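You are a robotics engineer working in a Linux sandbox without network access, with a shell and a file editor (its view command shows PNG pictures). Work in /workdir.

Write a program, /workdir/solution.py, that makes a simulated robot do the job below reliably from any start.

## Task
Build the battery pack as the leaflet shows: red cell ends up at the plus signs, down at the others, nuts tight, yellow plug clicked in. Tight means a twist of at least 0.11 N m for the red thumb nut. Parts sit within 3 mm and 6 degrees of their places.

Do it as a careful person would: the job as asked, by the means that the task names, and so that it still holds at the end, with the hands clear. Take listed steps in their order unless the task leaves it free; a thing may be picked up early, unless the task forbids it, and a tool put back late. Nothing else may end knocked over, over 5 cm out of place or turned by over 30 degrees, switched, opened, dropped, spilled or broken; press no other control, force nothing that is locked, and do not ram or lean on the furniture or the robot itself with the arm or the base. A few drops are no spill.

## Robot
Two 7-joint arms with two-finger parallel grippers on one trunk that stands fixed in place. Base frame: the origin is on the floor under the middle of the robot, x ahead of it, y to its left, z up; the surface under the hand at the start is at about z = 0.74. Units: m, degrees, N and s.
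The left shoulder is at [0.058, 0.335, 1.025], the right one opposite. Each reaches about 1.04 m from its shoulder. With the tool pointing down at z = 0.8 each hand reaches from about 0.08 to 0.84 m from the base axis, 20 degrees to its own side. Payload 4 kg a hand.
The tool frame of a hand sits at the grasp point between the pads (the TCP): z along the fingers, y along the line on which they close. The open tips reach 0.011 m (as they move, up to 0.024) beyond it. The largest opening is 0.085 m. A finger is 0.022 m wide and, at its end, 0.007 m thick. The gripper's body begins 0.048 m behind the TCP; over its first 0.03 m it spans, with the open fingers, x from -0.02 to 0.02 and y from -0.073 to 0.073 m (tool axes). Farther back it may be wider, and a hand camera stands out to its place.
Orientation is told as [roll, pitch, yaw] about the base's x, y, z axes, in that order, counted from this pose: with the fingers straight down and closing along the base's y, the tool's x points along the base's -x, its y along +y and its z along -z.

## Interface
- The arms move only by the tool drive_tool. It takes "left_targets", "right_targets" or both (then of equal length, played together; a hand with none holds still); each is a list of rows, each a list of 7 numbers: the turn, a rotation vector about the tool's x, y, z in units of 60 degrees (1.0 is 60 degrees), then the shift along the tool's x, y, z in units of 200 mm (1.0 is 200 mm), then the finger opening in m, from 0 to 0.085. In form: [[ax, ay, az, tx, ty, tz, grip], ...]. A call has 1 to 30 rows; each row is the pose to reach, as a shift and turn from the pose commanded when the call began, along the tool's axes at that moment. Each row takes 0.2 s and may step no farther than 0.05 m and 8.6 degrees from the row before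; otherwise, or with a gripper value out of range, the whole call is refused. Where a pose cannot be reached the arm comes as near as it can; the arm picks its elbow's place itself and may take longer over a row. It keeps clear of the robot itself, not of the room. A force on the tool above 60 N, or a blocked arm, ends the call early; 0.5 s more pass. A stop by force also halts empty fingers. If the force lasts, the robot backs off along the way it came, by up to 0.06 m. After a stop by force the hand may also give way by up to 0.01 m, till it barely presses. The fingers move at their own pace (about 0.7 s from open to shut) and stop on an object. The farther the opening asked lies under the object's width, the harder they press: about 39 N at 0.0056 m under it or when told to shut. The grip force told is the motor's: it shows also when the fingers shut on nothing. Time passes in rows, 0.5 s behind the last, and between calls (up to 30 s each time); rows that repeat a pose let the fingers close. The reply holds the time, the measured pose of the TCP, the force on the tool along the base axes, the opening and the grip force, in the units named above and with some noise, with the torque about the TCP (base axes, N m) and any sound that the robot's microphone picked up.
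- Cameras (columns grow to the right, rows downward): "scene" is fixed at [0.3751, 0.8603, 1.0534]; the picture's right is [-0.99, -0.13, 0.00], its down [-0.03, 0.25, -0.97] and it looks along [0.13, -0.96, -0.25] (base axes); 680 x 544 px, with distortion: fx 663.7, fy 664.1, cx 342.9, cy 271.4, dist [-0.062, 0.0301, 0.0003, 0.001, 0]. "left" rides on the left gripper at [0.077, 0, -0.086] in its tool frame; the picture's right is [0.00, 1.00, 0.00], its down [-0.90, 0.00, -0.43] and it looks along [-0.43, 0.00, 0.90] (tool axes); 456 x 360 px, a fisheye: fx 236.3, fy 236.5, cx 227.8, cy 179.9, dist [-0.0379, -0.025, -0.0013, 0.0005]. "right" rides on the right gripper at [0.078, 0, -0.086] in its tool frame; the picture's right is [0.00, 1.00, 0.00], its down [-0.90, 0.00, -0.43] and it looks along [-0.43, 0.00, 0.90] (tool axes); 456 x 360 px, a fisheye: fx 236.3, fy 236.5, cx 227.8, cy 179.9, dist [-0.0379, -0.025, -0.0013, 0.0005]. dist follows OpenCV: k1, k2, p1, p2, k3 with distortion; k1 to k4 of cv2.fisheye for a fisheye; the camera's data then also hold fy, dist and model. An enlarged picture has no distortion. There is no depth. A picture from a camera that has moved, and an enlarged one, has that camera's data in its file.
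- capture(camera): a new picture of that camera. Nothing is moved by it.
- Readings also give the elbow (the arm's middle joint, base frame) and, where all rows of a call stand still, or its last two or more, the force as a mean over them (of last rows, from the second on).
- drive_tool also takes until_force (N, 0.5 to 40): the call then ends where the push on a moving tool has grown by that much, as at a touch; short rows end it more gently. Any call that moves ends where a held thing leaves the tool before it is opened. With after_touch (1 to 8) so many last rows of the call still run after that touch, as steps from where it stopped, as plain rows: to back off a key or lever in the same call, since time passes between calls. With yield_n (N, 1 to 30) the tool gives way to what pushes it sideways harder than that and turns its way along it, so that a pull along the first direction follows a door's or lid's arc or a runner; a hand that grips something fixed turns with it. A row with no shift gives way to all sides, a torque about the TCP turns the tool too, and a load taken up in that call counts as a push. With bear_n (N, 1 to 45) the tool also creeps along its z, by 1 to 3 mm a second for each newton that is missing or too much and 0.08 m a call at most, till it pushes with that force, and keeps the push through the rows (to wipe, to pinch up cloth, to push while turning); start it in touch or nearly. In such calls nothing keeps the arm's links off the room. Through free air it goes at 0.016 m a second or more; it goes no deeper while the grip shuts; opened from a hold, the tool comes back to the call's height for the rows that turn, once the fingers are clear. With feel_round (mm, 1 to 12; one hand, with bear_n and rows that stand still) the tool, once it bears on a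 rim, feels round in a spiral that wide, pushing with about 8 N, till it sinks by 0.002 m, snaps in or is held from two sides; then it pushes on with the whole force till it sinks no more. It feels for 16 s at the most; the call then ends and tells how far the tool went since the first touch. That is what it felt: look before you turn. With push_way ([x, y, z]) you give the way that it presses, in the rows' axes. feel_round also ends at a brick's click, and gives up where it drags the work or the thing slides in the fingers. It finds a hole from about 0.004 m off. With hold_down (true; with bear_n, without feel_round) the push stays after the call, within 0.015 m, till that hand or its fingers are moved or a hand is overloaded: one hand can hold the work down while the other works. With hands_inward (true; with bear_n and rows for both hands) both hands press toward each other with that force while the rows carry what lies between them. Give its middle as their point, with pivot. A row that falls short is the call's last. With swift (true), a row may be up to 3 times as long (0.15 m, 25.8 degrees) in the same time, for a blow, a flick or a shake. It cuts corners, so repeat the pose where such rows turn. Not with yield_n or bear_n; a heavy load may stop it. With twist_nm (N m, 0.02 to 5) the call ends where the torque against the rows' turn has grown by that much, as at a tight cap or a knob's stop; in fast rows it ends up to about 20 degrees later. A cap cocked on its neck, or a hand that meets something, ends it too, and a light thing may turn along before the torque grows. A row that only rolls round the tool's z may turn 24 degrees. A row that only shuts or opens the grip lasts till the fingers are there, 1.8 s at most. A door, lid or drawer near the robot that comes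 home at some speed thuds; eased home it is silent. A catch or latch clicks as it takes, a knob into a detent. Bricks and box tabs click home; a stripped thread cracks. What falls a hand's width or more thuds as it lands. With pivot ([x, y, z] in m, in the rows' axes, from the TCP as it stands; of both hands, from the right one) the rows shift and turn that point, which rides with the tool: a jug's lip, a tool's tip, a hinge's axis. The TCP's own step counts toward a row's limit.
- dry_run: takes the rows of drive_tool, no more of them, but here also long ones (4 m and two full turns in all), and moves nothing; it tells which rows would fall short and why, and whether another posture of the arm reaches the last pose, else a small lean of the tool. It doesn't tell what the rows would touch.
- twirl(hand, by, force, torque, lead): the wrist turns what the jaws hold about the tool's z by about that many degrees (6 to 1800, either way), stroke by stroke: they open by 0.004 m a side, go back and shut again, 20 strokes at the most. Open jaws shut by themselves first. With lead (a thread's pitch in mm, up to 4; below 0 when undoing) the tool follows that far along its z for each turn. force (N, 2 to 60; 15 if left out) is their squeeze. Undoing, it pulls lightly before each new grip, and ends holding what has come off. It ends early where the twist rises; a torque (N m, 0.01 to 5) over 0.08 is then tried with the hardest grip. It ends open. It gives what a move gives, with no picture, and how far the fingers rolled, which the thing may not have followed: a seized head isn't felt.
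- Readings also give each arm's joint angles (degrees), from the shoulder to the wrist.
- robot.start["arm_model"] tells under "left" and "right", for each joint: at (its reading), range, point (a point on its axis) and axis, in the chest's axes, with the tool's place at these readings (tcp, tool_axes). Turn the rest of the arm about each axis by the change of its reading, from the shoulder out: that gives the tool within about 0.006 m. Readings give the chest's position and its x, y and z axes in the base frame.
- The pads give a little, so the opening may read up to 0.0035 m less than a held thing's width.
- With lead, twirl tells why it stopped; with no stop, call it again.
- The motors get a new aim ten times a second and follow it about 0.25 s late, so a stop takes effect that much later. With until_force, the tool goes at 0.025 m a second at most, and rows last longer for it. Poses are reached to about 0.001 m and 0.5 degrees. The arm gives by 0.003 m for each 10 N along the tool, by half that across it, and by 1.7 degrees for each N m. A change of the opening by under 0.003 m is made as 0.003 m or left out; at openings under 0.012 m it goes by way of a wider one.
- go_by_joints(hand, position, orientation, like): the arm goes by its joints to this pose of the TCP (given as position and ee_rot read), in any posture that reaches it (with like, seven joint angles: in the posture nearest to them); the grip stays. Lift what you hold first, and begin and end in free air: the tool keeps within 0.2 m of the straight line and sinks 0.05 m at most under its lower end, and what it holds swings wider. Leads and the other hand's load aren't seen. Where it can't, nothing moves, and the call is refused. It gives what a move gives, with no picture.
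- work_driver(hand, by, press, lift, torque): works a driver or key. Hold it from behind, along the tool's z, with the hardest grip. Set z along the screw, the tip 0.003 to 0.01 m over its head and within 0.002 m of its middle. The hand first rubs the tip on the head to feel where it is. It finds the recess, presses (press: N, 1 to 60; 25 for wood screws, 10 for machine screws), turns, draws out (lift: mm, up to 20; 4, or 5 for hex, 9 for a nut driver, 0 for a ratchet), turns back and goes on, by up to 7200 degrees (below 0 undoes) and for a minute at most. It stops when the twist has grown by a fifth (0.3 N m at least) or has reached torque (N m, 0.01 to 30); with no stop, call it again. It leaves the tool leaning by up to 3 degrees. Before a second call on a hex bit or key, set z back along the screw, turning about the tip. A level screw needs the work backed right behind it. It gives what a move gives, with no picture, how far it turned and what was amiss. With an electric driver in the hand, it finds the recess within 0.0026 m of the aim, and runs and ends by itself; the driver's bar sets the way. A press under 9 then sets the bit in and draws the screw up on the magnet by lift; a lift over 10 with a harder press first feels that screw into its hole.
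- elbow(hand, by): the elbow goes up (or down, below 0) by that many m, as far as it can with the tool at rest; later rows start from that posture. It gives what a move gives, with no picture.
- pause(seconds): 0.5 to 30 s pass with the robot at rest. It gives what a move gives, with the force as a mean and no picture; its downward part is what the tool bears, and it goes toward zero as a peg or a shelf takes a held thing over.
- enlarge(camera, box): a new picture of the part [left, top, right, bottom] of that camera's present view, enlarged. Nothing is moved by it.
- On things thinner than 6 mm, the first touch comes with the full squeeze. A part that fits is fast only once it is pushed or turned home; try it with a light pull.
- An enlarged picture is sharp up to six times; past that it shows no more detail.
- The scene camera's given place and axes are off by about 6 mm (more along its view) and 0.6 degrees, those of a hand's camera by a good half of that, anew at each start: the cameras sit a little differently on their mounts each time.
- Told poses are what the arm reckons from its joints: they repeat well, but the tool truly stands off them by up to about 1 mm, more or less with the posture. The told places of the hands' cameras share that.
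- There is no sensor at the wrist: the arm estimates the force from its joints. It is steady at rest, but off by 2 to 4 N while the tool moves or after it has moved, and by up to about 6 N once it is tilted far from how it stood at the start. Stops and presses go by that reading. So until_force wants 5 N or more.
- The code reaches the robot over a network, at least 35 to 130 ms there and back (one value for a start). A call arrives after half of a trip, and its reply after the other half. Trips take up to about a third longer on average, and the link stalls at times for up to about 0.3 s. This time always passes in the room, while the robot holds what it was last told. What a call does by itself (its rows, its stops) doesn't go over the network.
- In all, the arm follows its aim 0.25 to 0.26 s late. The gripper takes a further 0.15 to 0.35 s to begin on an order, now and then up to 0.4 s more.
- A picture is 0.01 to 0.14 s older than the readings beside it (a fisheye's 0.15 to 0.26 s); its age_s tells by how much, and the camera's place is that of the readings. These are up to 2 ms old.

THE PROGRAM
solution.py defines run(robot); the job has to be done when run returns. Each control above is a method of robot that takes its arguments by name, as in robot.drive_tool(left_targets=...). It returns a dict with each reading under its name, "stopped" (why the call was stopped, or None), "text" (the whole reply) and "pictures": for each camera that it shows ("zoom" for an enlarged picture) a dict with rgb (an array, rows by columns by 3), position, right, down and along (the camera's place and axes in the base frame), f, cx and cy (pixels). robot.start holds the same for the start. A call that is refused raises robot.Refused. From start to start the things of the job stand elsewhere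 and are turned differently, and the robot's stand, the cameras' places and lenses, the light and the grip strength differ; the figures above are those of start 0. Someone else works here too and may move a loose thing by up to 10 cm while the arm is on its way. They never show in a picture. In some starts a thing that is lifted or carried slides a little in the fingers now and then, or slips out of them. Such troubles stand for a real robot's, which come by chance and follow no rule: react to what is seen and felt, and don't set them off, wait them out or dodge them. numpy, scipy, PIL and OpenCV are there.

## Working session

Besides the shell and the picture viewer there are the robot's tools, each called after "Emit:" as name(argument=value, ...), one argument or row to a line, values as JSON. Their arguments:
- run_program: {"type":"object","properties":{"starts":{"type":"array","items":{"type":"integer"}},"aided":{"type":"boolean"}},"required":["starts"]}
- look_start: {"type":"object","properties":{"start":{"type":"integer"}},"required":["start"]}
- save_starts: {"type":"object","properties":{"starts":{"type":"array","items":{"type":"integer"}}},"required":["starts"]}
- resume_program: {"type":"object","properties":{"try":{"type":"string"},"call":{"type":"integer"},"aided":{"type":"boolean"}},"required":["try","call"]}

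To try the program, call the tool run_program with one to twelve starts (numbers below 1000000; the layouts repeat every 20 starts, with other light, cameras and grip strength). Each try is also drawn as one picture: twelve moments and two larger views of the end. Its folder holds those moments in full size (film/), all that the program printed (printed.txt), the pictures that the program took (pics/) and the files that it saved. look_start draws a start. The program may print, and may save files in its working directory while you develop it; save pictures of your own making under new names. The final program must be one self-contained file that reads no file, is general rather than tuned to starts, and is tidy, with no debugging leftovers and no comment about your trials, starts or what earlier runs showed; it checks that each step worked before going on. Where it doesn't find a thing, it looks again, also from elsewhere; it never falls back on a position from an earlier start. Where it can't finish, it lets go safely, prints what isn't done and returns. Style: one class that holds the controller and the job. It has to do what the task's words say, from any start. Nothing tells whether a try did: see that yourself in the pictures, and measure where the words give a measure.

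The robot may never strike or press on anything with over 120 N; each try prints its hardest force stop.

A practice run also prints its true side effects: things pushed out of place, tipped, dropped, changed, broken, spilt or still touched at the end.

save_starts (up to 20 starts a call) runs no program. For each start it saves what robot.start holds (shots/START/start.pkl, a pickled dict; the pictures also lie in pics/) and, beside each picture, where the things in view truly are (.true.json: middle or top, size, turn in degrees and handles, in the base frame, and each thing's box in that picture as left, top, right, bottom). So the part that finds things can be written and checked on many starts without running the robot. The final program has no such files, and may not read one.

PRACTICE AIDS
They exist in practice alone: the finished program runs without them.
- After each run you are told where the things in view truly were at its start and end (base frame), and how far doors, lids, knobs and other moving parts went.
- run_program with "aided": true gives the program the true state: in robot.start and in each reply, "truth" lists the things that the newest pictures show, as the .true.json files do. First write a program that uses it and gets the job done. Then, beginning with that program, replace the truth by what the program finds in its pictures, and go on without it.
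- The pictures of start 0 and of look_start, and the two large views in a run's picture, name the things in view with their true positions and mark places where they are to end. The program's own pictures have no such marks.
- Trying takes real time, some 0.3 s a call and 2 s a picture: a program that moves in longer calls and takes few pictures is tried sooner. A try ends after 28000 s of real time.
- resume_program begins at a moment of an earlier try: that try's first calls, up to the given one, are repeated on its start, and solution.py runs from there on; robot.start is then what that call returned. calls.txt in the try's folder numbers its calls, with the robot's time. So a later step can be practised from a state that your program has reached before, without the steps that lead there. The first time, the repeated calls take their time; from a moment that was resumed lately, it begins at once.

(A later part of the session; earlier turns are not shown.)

```bash
cd /workdir && ls && cat dev/build.py && cat dev/p1_geo.py
```

```text
dev
dev_ctx10_backup
dev_ctx2_backup
dev_ctx4_backup
dev_ctx5_backup
dev_ctx6_backup
dev_ctx7_backup
dev_ctx8_backup
dev_ctx9_backup
pics
runs
shots
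solution.py
start0
"""python3 dev/build.py [final] [stop=N] [resume=RUN:CALL]"""
import sys,pickle,glob
opt=dict(a.split('=') if '=' in a else (a,1) for a in sys.argv[1:])
s=open('dev/p1_geo.py').read()+open('dev/p2_job.py').read()
if 'final' not in opt:
    res=None
    if 'resume' in opt:
        r,c=opt['resume'].split(':'); st=pickle.load(open(glob.glob(f'runs/{r}*/dev.pkl')[0],'rb'))[2]; res=(int(c),st[int(c)])
    s+=open('dev/tail.py').read()+(open('dev/exp_%s.py'%opt['exp']).read() if 'exp' in opt else '')+'\nSTOP=%r\nRESUME=%r\n'%(int(opt['stop']) if 'stop' in opt else None,res)
open('solution.py','w').write(s)
compile(s,'solution.py','exec')
"""Builds the six-cell battery pack that the leaflet shows.

Both hand cameras are calibrated on the holder's contacts. Parts are found by colour in a plan
view of the bench, measured by fitting their outlines to enlarged pictures, and measured again in
the hand just before they are set. Cells and plug lie flat: the left hand picks them up and passes
them to the right hand, which takes them by the end that is to be on top.

Poses are 4 x 4 matrices in metres. Shapes are given in millimetres. A part's x runs along it, its
y is the way it is gripped and its z points up while it lies on the bench. The holder's x runs
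towards the socket and its y towards the leaflet, with the origin on the bench under the middle of
the row of pockets.
"""
from contextlib import suppress
from functools import lru_cache, partial
from itertools import chain, product
from operator import itemgetter
from types import SimpleNamespace

import cv2
import numpy as np
from scipy.optimize import least_squares, minimize
from scipy.spatial.transform import Rotation

MM = 0.001
X, Y, Z = np.eye(3)


def turn(degrees):
    return Rotation.from_rotvec(np.array(degrees, float), degrees=True).as_matrix()


def rotation_of(axes):
    return Rotation.from_matrix(axes).as_rotvec(degrees=True)


def pose(position=(0, 0, 0), axes=None):
    result = np.eye(4)
    result[:3, 3] = position
    if axes is not None:
        result[:3, :3] = axes
    return result


def placed(x=0, y=0, z=0, yaw=0):
    return pose(MM * np.array([x, y, z]), turn(yaw * Z))


def raised(frame, millimetres):
    return placed(z=millimetres) @ frame


def inverse(frame):
    return pose(-frame[:3, :3].T @ frame[:3, 3], frame[:3, :3].T)


def apply(frame, points):
    return np.asarray(points, float) @ frame[:3, :3].T + frame[:3, 3]


def heading(frame):
    return np.degrees(np.arctan2(frame[1, 0], frame[0, 0]))


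def gap(first, second):
    """Distance in millimetres and angle in degrees between two poses."""
    change = inverse(first) @ second
    return np.linalg.norm(change[:3, 3]) / MM, np.linalg.norm(rotation_of(change[:3, :3]))


def between(first, second, share):
    change = inverse(first) @ second
    return first @ pose(share * change[:3, 3], turn(share * rotation_of(change[:3, :3])))


def ring(x, z, radius, count=72):
    angle = np.linspace(0, 2 * np.pi, count, endpoint=False)
    return MM * np.c_[x + radius * np.cos(angle), radius * np.sin(angle), np.full(count, z)]


def hoops(*sections):
    """Circles round the x axis, each given as (x, radius)."""
    return np.vstack([ring(0, x, radius)[:, ::-1] for x, radius in sections])


def slab(start, end, half_width, heights, corner):
    """Rectangles with rounded corners, one at each height."""
    centres = product((start + corner, end - corner), (corner - half_width, half_width - corner), heights)
    return np.vstack([ring(x, z, corner, 24) + y * MM * Y for x, y, z in centres])


def rounded(points, radius):
    """Small balls round the points."""
    directions = np.array([way for way in product((-2, -1, 0, 1, 2), repeat=3) if 2 in np.abs(way)])
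    return (points[:, None] + radius * MM * directions / np.linalg.norm(directions, axis=1)[:, None]).reshape(-1, 3)


def block(xs, ys, zs, spacing=1000):
    """A grid of points that fills a box."""
    ticks = [np.linspace(a, b, 1 + int(np.ceil(abs(b - a) / spacing))) for a, b in (xs, ys, zs)]
    return MM * np.array(list(product(*ticks)))


# The robot.
SIDES = {"left": 1, "right": -1}
OTHER = {"left": "right", "right": "left"}
DOWN = np.diag([-1.0, 1.0, -1.0])
SHOULDER = np.array([0.058, 0.335, 1.025])
UPPER_ARM, FOREARM, WRIST = 0.421, 0.314, 0.309
EASY_REACH, FULL_REACH, LEAST_REACH = 0.705, 0.73, 0.27
MIDDLE_ROLL = 165
WIDEST, PLAY = 85, 10
PARKING, PARKED_TWIST, PARKED_JOINTS = np.array([0.38, 0.43, 1.0]), 120, [-35, 12, -25, 108, 5, 66, 68]
# Millimetres by which the arm gives for each newton that it pushes down.
GIVE = 0.5
FINGER_ROW, IMAGE_RADIUS = 222, 212

# The holder and the leaflet.
BENCH_HEIGHT = 0.74
POCKETS = 26 * (np.arange(6) - 2.5)
CONTACT_HEIGHT, CONTACT_RADIUS, RIM_HEIGHT = 10, 5.1, 22
STUDS, STUD_TOP, THREAD_PITCH = (-92, 92), 82.5, 0.8
FRAME_SEAT, LINK_SEAT, COVER_SEAT, THREAD_START, NUT_SEAT = 44, 53, 58, 76.8, 72
SOCKET, SOCKET_TOP = 116, 22
# Parts are carried along a lane in front of the holder, at the lowest of these levels that is free.
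LANE, LEVELS = -80, (38, 65, 95, 128)
LOOSE_THINGS = block((-360, 360), (-160, -30), (28, 28), 10)
HOLDER_SCORE, LEAFLET_SCORE = 1.0, 0.2
HOLDER_POINTS = np.vstack([block((-146, 162), (-38, 38), (6, 6), 5), block((-104, 128), (-21, 21), (12, 12), 5),
                           block((-80, 123), (-16, 16), (RIM_HEIGHT, RIM_HEIGHT), 5)]
                          + [block((x - 2.5, x + 2.5), (-2.5, 2.5), (20, STUD_TOP), 6) for x in STUDS])
# The heights of the leaflet's two large drawings, and the space round it to keep out of.
DRAWING_HEIGHTS = {"side view": 61, "top view": 44}
LEAFLET_POINTS = np.vstack([block((-222, 222), (-12, -12), (0, 275), 12)]
                           + [block((x, x), (0, 240), (0, 275), 14) for x in (-222, 222)])
LEAFLET_POINTS[:, 1] += 0.505 * LEAFLET_POINTS[:, 2]
WALL_POINTS = block((-640, 640), (310, 310), (0, 500), 20)
# A part that leans less than this many degrees counts as the right way up.
SLIGHT_TILT = 22
TIGHTENING_TORQUE = 0.18
# One number for each attempt at a part: how far to one side the cameras look for it from.
VARIATIONS = (0, 1, -1, 2, -2, 0.5, -0.5, 1.5, -1.5, 0)
# A spiral of places round a seat's middle at which a part is tried.
DIPS = [0.35 * np.sqrt(k) * np.array([np.cos(2.4 * k), np.sin(2.4 * k)]) for k in range(12)]

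# Hue and its tolerance in degrees, and the least saturation.
HUES = {"red": (2, 11, 0.18), "orange": (20, 7, 0.18), "copper": (24, 14, 0.18), "wood": (31, 5, 0.18),
        "yellow": (43, 7, 0.18), "green": (125, 45, 0.15), "blue": (222, 30, 0.18)}
BENCH_BRIGHTNESS = 110
# The shares of an outline that make a fit fair, good and beyond doubt.
FAIR_FIT, GOOD_FIT, SURE_FIT = 0.5, 0.68, 0.8
QUALITY = itemgetter(1)
# The slack of a fit that keeps a part's height and lean.
LEVEL_SLACK = (6, 6, 0.001, 0.001, 0.001, 6)
# How far a camera stands to one side of its aim, for each unit of its height.
STEEP, ASLANT, BROADSIDE = 0.15, 0.48, 0.62
# Shifts and turns from a guess at which a fit is begun.
NUDGES = ((0, 0, 0), (0, 0, 4), (0, 0, -4), (0, 4, 0), (0, -4, 0), (5, 0, 0), (-5, 0, 0))

# A shape is a list of convex pieces: (points, what its edge looks like, the way it faces if it is flat).
STUD_SHAPE = [(np.vstack([ring(x, 70.5, 2.5), ring(x, 81, 2.5), ring(x, STUD_TOP, 1.4)]), "bright", None)
              for x in STUDS]
SOCKET_SHAPE = [(slab(SOCKET - 6.85, SOCKET + 6.85, 10.85, (10, SOCKET_TOP), 0.1), "yellow", None)]


def part_kind(**facts):
    """What is known of a kind of part.

    side is the hand that looks for it first. colour, area (square mm), seen_at (height) and middle
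    (along x) tell how it shows in a plan view, and doubts which turns that leaves open. repeats are
    the shifts along x after which most of its outline still fits. lies_at is the height of its origin,
    give or take rise. It counts as seen where the share least_fit of its outline fits; telling it from
    other things takes proof more. lane is where it is carried.

    stroke is how far it is lowered after it comes level with the pack, dip what is left of that when
    it is past the rim of its seat, and lag how far friction may hold it back there. pushes are the
    forces tried where it sticks, and thread is how far it is then screwed down. shows is what can
    still be seen of its shape once it is in its seat.

    rolls are the turns about x that leave it the same, and stances the other ways in which it can
    come to rest. face is a patch that looks plain only while it is the right way up. pinches give
    the middle, closing line and width of the places by which it can be taken however it lies.
    """
    usual = {"middle": 0, "doubts": (0,), "repeats": (), "lies_at": 0, "rise": 1, "least_fit": FAIR_FIT, "proof": 0,
             "long": False, "lane": LANE, "lag": 1.4, "pushes": (15, 22), "thread": 0, "shows": facts["shape"],
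             "rolls": (0,), "face": None}
    return SimpleNamespace(**{**usual, **facts}, centre=MM * np.mean(facts["extent"], axis=1))


CELL_ENDS = [(hoops((21.7, 4.95)), "bare", X), (hoops((-21.1, 9.45)), "bare", -X)]
LINK_TOP = [(slab(-23.55, 23.55, 10.55, (6, 7), 10.5), "copper", None),
            (slab(-14, 14, 5.7, (7, 14.9), 0.8), "copper", None)]
PLUG_TOP = [(rounded(block((1.6, 18.4), (-8.4, 8.4), (-4.4, 4.4)), 1.6), "yellow", None),
            (rounded(ring(20.65, 0, 4.85, 24), 1.55), "red", None)]
NUT_HOLE = (ring(0, 13, 2.7), "dark", Z)
STUD_HOLES = [(ring(x, 14, 2.9), "any", Z) for x in STUDS]
FRAME_TOP = STUD_HOLES + [(ring(x, 14, 12), "any", Z) for x in POCKETS] + [(slab(-101, 101, 18, [14], 4), "any", Z)]
BAR = {"side": "right", "seen_at": 12, "lane": -105, "long": True, "extent": ((-101, 101), (-18, 18), (0, 14)),
       "pinches": [((x, 0, 7), way, width) for x in (0, -30, 30, -60, 60) for way, width in ((Y, 36), (Z, 14))]}
PARTS = {
    "cell": part_kind(
        side="left", colour="green", area=(330, 1400), seen_at=19, middle=-5, doubts=(0, 180), lies_at=17, rise=4,
        least_fit=0.4, stroke=12, dip=8, extent=((-22, 22), (-11.5, 11.5), (-11.5, 11.5)), shows=CELL_ENDS,
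        shape=[(hoops((-21, 10.55), (-20.35, 11.2), (11, 11.2)), "green", None),
               (hoops((11, 11.2), (20.35, 11.2), (21, 10.55)), "red", None)] + CELL_ENDS,
        rolls=range(0, 360, 15), stances=(90 * Y, -90 * Y, 40 * Y, -40 * Y),
        pinches=[((0, 0, 0), turn(roll * X) @ Y, 22.8) for roll in range(0, 180, 30)] + [((0, 0, 0), X, 43)]),
    "frame": part_kind(
        **BAR, repeats=(26, 52, -26, -52), least_fit=0.64, proof=0.13, stroke=STUD_TOP - FRAME_SEAT, dip=22.4,
        shape=FRAME_TOP + [(points - 14 * MM * Z, look, -Z) for points, look, _ in FRAME_TOP]
        + [(block((-100, 100), (18 * side, 18 * side), (0, 14)), "any", side * Y) for side in (-1, 1)],
        shows=FRAME_TOP, rolls=(0, 180), stances=(30 * X, 60 * X)),
    "link": part_kind(
        side="right", colour="orange", area=(400, 1600), seen_at=8, stroke=6, dip=1.2,
        extent=((-23.5, 23.5), (-10.5, 10.5), (0, 15)), shows=LINK_TOP,
        shape=LINK_TOP + [(np.vstack([ring(x, 0, 8.5), ring(x, 1.7, 10.5), ring(x, 7, 10.5)]), "copper", None)
                          for x in (-13, 13)],
        stances=(118 * X, 90 * X), face=block((-12, 12), (-3.5, 3.5), (15, 15), 0.7),
        pinches=[((0, 0, 5), X, 47), ((0, 0, 5), Y, 21)]),
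    "cover": part_kind(
        **BAR, colour="blue", area=(3500, 13000), stroke=STUD_TOP - COVER_SEAT, dip=8.4,
        shape=[(slab(-101, 101, 18, (11, 14), 4), "blue", None), (block((-81, 81), (-18, 18), (0.5, 11)), "blue", None),
               (slab(-55, 55, 10, [14], 0.1), "bare", Z)] + STUD_HOLES + [(ring(x, 0, 8), "any", -Z) for x in STUDS]
        + [(np.vstack([ring(x, 0, 8), ring(x, 11, 8)]), "blue", None) for x in STUDS],
        stances=(30 * X, 60 * X, 120 * X, 150 * X, 180 * X)),
    "nut": part_kind(
        side="left", colour="red", area=(100, 520), seen_at=8, stroke=STUD_TOP - THREAD_START, dip=1, pushes=(10, 12),
        thread=THREAD_START - NUT_SEAT, extent=((-8, 8), (-8, 8), (0, 13)),
        shows=[NUT_HOLE, (ring(0, 13, 8.06), "any", Z)],
        shape=[(np.vstack([ring(0, 3, 8), ring(0, 13, 8)]), "red", None), NUT_HOLE,
               (np.vstack([ring(0, 0, 5.2), ring(0, 3, 5.2)]), "red", None)],
        stances=(90 * X,), face=np.vstack([ring(0, 13, radius) for radius in (3.8, 4.4, 5, 5.6, 6.2)]),
        pinches=[((0, 0, 8), turn(yaw * Z) @ Y, 16) for yaw in range(0, 180, 30)] + [((0, 0, 6.5), Z, 13)]),
    "plug": part_kind(
        side="left", colour="yellow", area=(280, 1200), seen_at=6, middle=5, doubts=range(0, 360, 45), lies_at=6,
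        rise=2, stroke=12, dip=6.8, lag=2.5, pushes=(25, 35, 45, 45), extent=((-12, 27), (-10, 10), (-6, 6)),
        shape=PLUG_TOP + [(np.vstack([block((-11.2, 0), (-8, 8), (-4, 4)),
                                      block((-12, -12), (-7.2, 7.2), (-3.2, 3.2))]), "yellow", None)],
        shows=PLUG_TOP, rolls=(0, 180), stances=(90 * X, -90 * Y),
        pinches=[((10, 0, 0), Y, 20), ((10, 0, 0), Z, 12), ((6.5, 0, 0), X, 36)]),
}
CLUTTER_HEIGHTS = {"green": 24, "red": 13, "orange": 14, "blue": 14, "yellow": 12, "wood": 10}


def grip_from_above(width, height, floor, slides=(0,), yaws=(0, 180), leans=(0, 8, 16, 24, 32)):
    """The part's width, the heights of the pads' middle and of the lowest fingertip, and the choice
    of places along the part, of turns about the upright and of leans about the closing line."""
    return SimpleNamespace(width=width, height=height, floor=floor, slides=slides, yaws=yaws,
                           leans=sorted({side * lean for lean in leans for side in (-1, 1)}))


# The first grip of each part serves for assembly, the others only for moving it to a better spot.
BAR_GRIPS = [grip_from_above(36, 9, 4, (0, -25, 25)), grip_from_above(36, 11, 7, (0, -25, 25, -50, 50, -75, 75))]
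GRIPS = {
    "cell": [grip_from_above(22.8, 0, -5.5, (-14.5,), (0,), (0, 8, 16))],
    "frame": BAR_GRIPS,
    "link": [grip_from_above(11.5, 11, 7.5, (0, -5, 5)), grip_from_above(28, 11, 7.5, yaws=(90, 270))],
    "cover": BAR_GRIPS,
    "nut": [grip_from_above(16, 8, 3.5, yaws=range(0, 360, 30), leans=(0,)),
            grip_from_above(16, 8, 2, yaws=range(0, 360, 30), leans=(8, 16, 24)),
            grip_from_above(16, 10, 7, yaws=range(0, 360, 30), leans=(0,))],
    "plug": [grip_from_above(16, 0, -4, (-14.5,), (0,), (0, 8, 16)), grip_from_above(20, 0, -4, (10,)),
             grip_from_above(20, 3, 0.5, (10, 16, 22), leans=(0,)), grip_from_above(20, 3, 0, (10,), leans=(8, 16))],
}
# How the right hand takes the parts that the left hand passes to it, as if they stood upright.
UPRIGHT = pose(axes=turn(-90 * Y))
TAKING_GRIPS = {"cell": grip_from_above(22.8, 12, 3.5, yaws=(0,), leans=(0, 5, 10, 15, 20, 25)),
                "plug": grip_from_above(20, 13, 5, (0, -2), (0,), (0, 5, 10, 15))}
< truncated lines 295-442 >
...+ 500 * PARTS[kind].long * abs(part[2, 0])
        options.append((cost, raised(part, fall)))
    return min(options, key=lambda option: option[0])


def needs_both_hands(kind, grasp):
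    """Whether a long part can't be put down upright with a grasp, but the other hand can take it by its top."""
    return PARTS[kind].long and -0.4 < grasp[2, 2] < 0.79


def twist_and_swing(tool, near):
    """A tool's turn about the upright, wound to within half a turn of near, and its level turn after that."""
    across = np.cross(-Z, tool[:3, 2])
    size = np.linalg.norm(across) + 1e-12
    swing = across / size * np.degrees(np.arctan2(size, -tool[2, 2]))
    twist = heading(turn(-swing) @ tool[:3, :3] @ DOWN)
    return near + (twist - near + 180) % 360 - 180, swing


def line(start, end, step, winding=0, turn_step=8):
    """Tool poses from start to end, a row apart. The twist changes by as near to winding as it can."""
    twist, swing = twist_and_swing(start, 0)
    end_twist, end_swing = twist_and_swing(end, twist + winding)
    angle = abs(end_twist - twist) + np.linalg.norm(end_swing - swing)
    shares = np.linspace(0, 1, 1 + int(np.ceil(max(gap(start, end)[0] / step, angle / turn_step, 0.1))))[1:]
    return [pose(start[:3, 3] + share * (end - start)[:3, 3],
                 turn(swing + share * (end_swing - swing)) @ tool_axes(twist + share * (end_twist - twist)))
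            for share in shares]


def turned_about(frame, point, degrees):
    axes = turn(degrees)
    return pose(point - axes @ point, axes) @ frame


def arm_vector(hand, tool):
    """From the shoulder to the wrist."""
    return tool[:3, 3] - WRIST * tool[:3, 2] - SHOULDER * [1, SIDES[hand], 1]


def stretch(hand, tool):
    return np.linalg.norm(arm_vector(hand, tool))


def wrist_angles(hand, tool):
    """The least bend of the wrist that any place of the elbow allows, and its roll with the elbow up."""
    arm, reach = arm_vector(hand, tool), stretch(hand, tool)
    droop = np.degrees(np.arccos((FOREARM ** 2 + reach ** 2 - UPPER_ARM ** 2) / (2 * FOREARM * reach)))
    x, y, _ = turn(droop * np.cross(Z, arm) / np.hypot(*arm[:2])) @ arm @ tool[:3, :3]
    roll = np.degrees(np.arctan2(y, -x)) + MIDDLE_ROLL * SIDES[hand]
    return np.degrees(np.arccos(arm @ tool[:3, 2] / reach)) - droop, abs((roll + 180) % 360 - 180)


def middle_twist(hand, tool):
    """The twist at which the last joint is in the middle of its range."""
    arm = arm_vector(hand, tool)
    return np.degrees(np.arctan2(arm[1], arm[0])) + MIDDLE_ROLL * SIDES[hand]


def within_reach(hand, tool, reach=EASY_REACH, about=None):
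    """The tool pose, leaned outwards about a point as far as the arm needs to reach it."""
    about = tool[:3, 3] if about is None else about
    axis = np.cross(arm_vector(hand, tool), Z)
    for lean in np.arange(0, 50, 0.5):
        leaned = turned_about(tool, about, lean * axis / np.linalg.norm(axis))
        if stretch(hand, leaned) <= reach:
            break
    return leaned


def told_pose(picture):
    return pose(picture["position"], np.array([picture[axis] for axis in ("right", "down", "along")]).T)


def project(view, points):
    local = apply(inverse(view["pose"]), points)
    radius = np.hypot(local[..., 0], local[..., 1]) + 1e-12
    if view.get("model") == "fisheye":
        angle = np.minimum(np.arctan2(radius, local[..., 2]), 1.4)
        scale = angle * np.polyval([*view["dist"][::-1], 1], angle ** 2) / radius
    else:
        scale = 1 / np.maximum(local[..., 2], 1e-3)
    return local[..., :2] * scale[..., None] * [view["f"], view.get("fy", view["f"])] + [view["cx"], view["cy"]]


def sample(image, pixels):
    pixels = pixels.astype(np.float32)
    return cv2.remap(image, pixels[..., 0], pixels[..., 1], cv2.INTER_LINEAR, borderMode=cv2.BORDER_REPLICATE)


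def likeness(rgb, colour):
    """How much each pixel has the colour, from 0 to 1."""
    hsv = cv2.cvtColor(rgb.astype(np.float32), cv2.COLOR_RGB2HSV)
    hue, tolerance, least = HUES[colour]
    off = np.abs((hsv[..., 0] - hue + 180) % 360 - 180)
    saturation = hsv[..., 1] * hsv[..., 2] / (hsv[..., 2] + 10)
    return np.clip(2.5 - 2 * off / tolerance, 0, 1) * np.clip((saturation - least) / 0.17, 0, 1)


def finger_mask(view, hands):
    """Where a picture shows fingers or the shade right beside them. hands lists tool poses and openings."""
    mask = np.zeros(view["rgb"].shape[:2], np.uint8)
    for tool, opening in hands:
        for box in hand_boxes(opening - 1)[:4]:
            corners = apply(tool, block(*box))
            if apply(inverse(view["pose"]), corners)[:, 2].min() > 30 * MM:
                cv2.fillConvexPoly(mask, cv2.convexHull(np.round(project(view, corners)).astype(np.int32)), 255)
    return mask


def outline(view, shape, frame):
    """Points on the visible edges of a shape, with their outward directions in the picture, piece by piece."""
    eye = apply(inverse(frame), view["pose"][:3, 3])
    pieces = []
    for cloud, look, facing in shape:
        sight = eye - cloud.mean(0)
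        if facing is None or facing @ sight > 0.4 * np.linalg.norm(sight):
            pixels = project(view, apply(frame, cloud)).astype(np.float32)
            order = cv2.convexHull(pixels, returnPoints=False)[:, 0]
            pieces.append(SimpleNamespace(corners=cloud[order], hull=pixels[order], look=look,
                                          solid=facing is None, distance=np.linalg.norm(sight),
                                          extent=np.c_[cloud.min(0), cloud.max(0)] / MM))
    for piece in pieces:
        steps = np.roll(piece.hull, -1, 0) - piece.hull
        lengths = np.linalg.norm(steps, axis=1) + 1e-9
        ends = np.cumsum(lengths)
        along = np.linspace(0, ends[-1], int(np.clip(ends[-1] / 4, 24, 300)), endpoint=False)
        side = np.searchsorted(ends, along, side="right")
        share = (1 - (ends[side] - along) / lengths[side])[:, None]
        points = piece.corners[side] + share * (np.roll(piece.corners, -1, 0) - piece.corners)[side]
        spots = project(view, apply(frame, points))
        keep = np.all((spots > 4) & (spots < np.array(view["rgb"].shape[1::-1]) - 5), axis=1)
        keep &= sample(view["fingers"], spots[None])[0] == 0
        for other in pieces:
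            if other is not piece and piece.solid and other.solid:
                keep &= distances(points, np.eye(4), other.extent) > -0.3
                if other.look == piece.look or other.distance < piece.distance:
                    keep &= [cv2.pointPolygonTest(other.hull, tuple(spot), True) < 1 for spot in spots.tolist()]
        if keep.any():
            yield points[keep], (steps[side, ::-1] * [1, -1] / lengths[side, None])[keep], piece.look


def find_edges(view, pixels, normals, look, reach):
    """The edge of the given look within reach of each pixel along its normal, and whether there is one."""
    offsets = np.arange(-reach - 4, reach + 5)
    lines = pixels[:, None] + offsets[None, :, None] * normals[:, None]
    sideways = normals[:, None, ::-1] * [1, -1]
    profile = np.mean([sample(view["smooth"], lines + k * sideways) for k in (-1.5, 0, 1.5)], axis=0)
    if look == "bright":
        profile = np.minimum(profile, BENCH_BRIGHTNESS)
    slope = np.linalg.norm(np.gradient(profile, axis=1), axis=2)
    score = slope[:, 4:-4]
    score = np.sqrt(score) * (score >= slope[:, 3:-5]) * (score >= slope[:, 5:-3]) * (score > 1.2)
    if look in ("dark", "bright"):
        light = profile.sum(2)
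        score *= (light[:, 2:-6] > light[:, 6:-2]) == (look == "bright")
    elif look != "any":
        if look == "bare":
            inside = 1 - sum(likeness(profile, colour) for colour in ("red", "green", "blue"))
        else:
            inside = likeness(profile, look)
        score *= np.clip(inside[:, 1:-7] - inside[:, 7:-1] - 0.3, 0, None)
    score *= np.exp(-0.5 * (offsets[4:-4] / reach) ** 2)
    rows, best = np.arange(len(pixels)), score.argmax(1) + 4
    before, peak, after = slope[rows, best - 1], slope[rows, best], slope[rows, best + 1]
    fraction = np.clip(0.5 * (before - after) / np.minimum(before - 2 * peak + after, -1e-6), -0.5, 0.5)
    return pixels + (offsets[best] + fraction)[:, None] * normals, score.max(1) > 0


def fit(views, shape, start, slack, axes=np.eye(3), reaches=(24, 16, 8, 4, 3)):
    """The pose near start at which a shape fits the pictures, and the share of its outline that fits.

    slack gives the likely shifts (mm) and turns (degrees) from start, along and about the axes.
    """
    def moved(change):
        return pose(start[:3, 3] + axes @ change[:3] * MM, turn(axes @ change[3:]) @ start[:3, :3])

    def errors(change):
        frame = moved(change)
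        return np.concatenate([np.zeros(0)] + [((project(view, apply(frame, points)) - edges) * normals).sum(1)
                                               for view, points, normals, edges in matches])

    change, stiffness = np.zeros(6), 1 / np.array(slack, float) ** 2
    for reach in reaches:
        matches, total, frame = [], 0, moved(change)
        for view in views:
            for points, normals, look in outline(view, shape, frame):
                edges, found = find_edges(view, project(view, apply(frame, points)), normals, look, reach)
                matches.append((view, points[found], normals[found], edges[found]))
                total += len(points)
        error = errors(change)
        if len(error) < 10:
            return start, 0.0
        slopes = np.array([errors(change + 0.01 * unit) - error for unit in np.eye(6)]).T / 0.01
        for _ in range(4):
            weights = 300 / max(len(error), 40) / (1 + (error / max(0.7, reach / 4)) ** 2)
            change = change - np.linalg.solve(slopes.T * weights @ slopes + np.diag(stiffness),
                                              slopes.T * weights @ error + stiffness * change)
            error = errors(change)
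    return moved(change), np.sum(np.abs(error) < 1.3) / total


def best_fit(views, shape, starts, slack, axes=np.eye(3), reaches=(24, 16, 8, 4, 3)):
    """The best of the fits from several starts. The search ends at one that leaves no doubt."""
    best = None, -1
    for start in starts:
        best = max(best, fit(views, shape, start, slack, axes, reaches), key=QUALITY)
        if best[1] > SURE_FIT:
            break
    return best


def shows_face(views, kind, part):
    """Whether a part that seems upright by its outline has the plain top that it should have."""
    face = PARTS[kind].face
    if face is None:
        return True
    reds = [sample(view["smooth"], project(view, apply(part, face))[None])[0, :, 0] for view in views]
    return np.mean([np.percentile(red, 4) / np.median(red) for red in reds]) > 0.84


def blobs(mask):
    """The patches of a plan-view mask, each as its points in millimetres and its own mask."""
    count, labels, stats, _ = cv2.connectedComponentsWithStats(mask.astype(np.uint8))
    for label in range(1, count):
        if stats[label, cv2.CC_STAT_AREA] * PLAN_STEP ** 2 > 60:
            own = labels == label
            yield PLAN[own][:, :2] / MM, own


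def grown(mask, millimetres):
    size = 2 * round(millimetres / PLAN_STEP) + 1
    return cv2.dilate(mask.astype(np.uint8), cv2.getStructuringElement(cv2.MORPH_ELLIPSE, (size, size))) > 0


def long_way(points):
    """The direction in degrees in which points spread most."""
    direction = np.linalg.eigh(np.cov(points.T))[1][:, 1]
    return np.degrees(np.arctan2(direction[1], direction[0]))


def best_match(layers, yaws, score):
    """Slides and turns a pattern over plan-view layers; gives its best place in the plan and its score.

    score(mean) rates the pattern, where mean(layer, points) is a layer's mean at the pattern's points.
    """
    def mean(name, points):
        kernel = np.zeros((121, 121), np.float32)
        cells = np.round(apply(placed(yaw=yaw), points)[:, :2] / (2 * PLAN_STEP * MM)).astype(int) + 60
        np.add.at(kernel, (cells[:, 1], cells[:, 0]), 1 / len(cells))
        return cv2.filter2D(small[name], -1, kernel)

    small = {name: cv2.GaussianBlur(layer.astype(np.float32), (0, 0), 0.8)[::2, ::2] for name, layer in layers.items()}
    best = (None, -np.inf)
    for yaw in yaws:
        scores = score(mean)
        row, column = np.unravel_index(scores.argmax(), scores.shape)
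        if scores[row, column] > best[1]:
            best = pose(PLAN[2 * row, 2 * column], turn(yaw * Z)), scores[row, column]
    return best


def match_holder(rgb, seen):
    """The holder in a plan view: a dark bar on a bright plate, with the yellow socket at its end."""
    def score(mean):
        contrast = mean("light", plate) - mean("light", bar)
        return (contrast + 2 * mean("yellow", socket) - 4 * mean("blue", bar)) * (mean("seen", bar) > 0.95)

    bar, socket = block((-100, 100), (-12, 12), (0, 0), 3), block((110, 126), (-10, 10), (0, 0), 3)
    plate = np.vstack([block((-135, 135), (25 * side, 31 * side), (0, 0), 3) for side in (-1, 1)]
                      + [block((-135, -113), (-22, 22), (0, 0), 3)])
    layers = {"light": np.log(rgb.mean(2) + 8), "seen": seen, "yellow": likeness(rgb, "yellow"),
              "blue": likeness(rgb, "blue")}
    return best_match(layers, range(-20, 21, 2), score)


def match_leaflet(plans):
    """The middle of the leaflet's foot, from the blue cover in its drawings. Each has a plan view of its own."""
    def score(mean):
        blue = np.prod([mean("side view", flank)] + [mean("top view", end) for end in ends], axis=0)
        return np.cbrt(blue) - mean("top view", blank)

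    flank = apply(placed(-105, 29, 0, -12), block((-60, 60), (-6, 6), (0, 0), 3))
    ends = [block((x - 9, x + 9), (6, 43), (0, 0), 3) for x in (41, 155)]
    blank = np.vstack([block((62, 130), (17, 32), (0, 0), 3), block((-25, 8), (6, 43), (0, 0), 3)])
    layers = {name: np.maximum(np.log((rgb[..., 2] + 8) / (rgb[..., :2].max(2) + 8)), 0) * (seen & (PLAN[..., 1] > 0))
              for name, (rgb, seen) in plans.items()}
    return best_match(layers, range(-24, 25, 2), score)


def match_frame(rgb, seen):
    """The frame in a plan view: a colourless bar that is darker than the bench on all four sides."""
    def score(mean):
        sides = [mean("light", block((-95, 95), (y, 1.2 * y), (0, 0), 3)) for y in (-27, 27)]
        ends = [mean("light", block((x, 1.06 * x), (-15, 15), (0, 0), 3)) for x in (-109, 109)]
        around = (np.minimum(*sides) + np.minimum(*ends)) / 2
        return np.minimum(around, np.minimum(*sides)) - mean("light", bar) - mean("coloured", bar)

    bar = block((-99, 99), (-16, 16), (0, 0), 3)
    coloured = np.max([likeness(rgb, colour) for colour in HUES], axis=0)
    light = np.log(np.clip(np.where(seen & (coloured < 0.5), rgb.mean(2), BENCH_BRIGHTNESS), 45, BENCH_BRIGHTNESS))
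    return best_match({"light": light, "coloured": coloured}, range(0, 180, 4), score)
```

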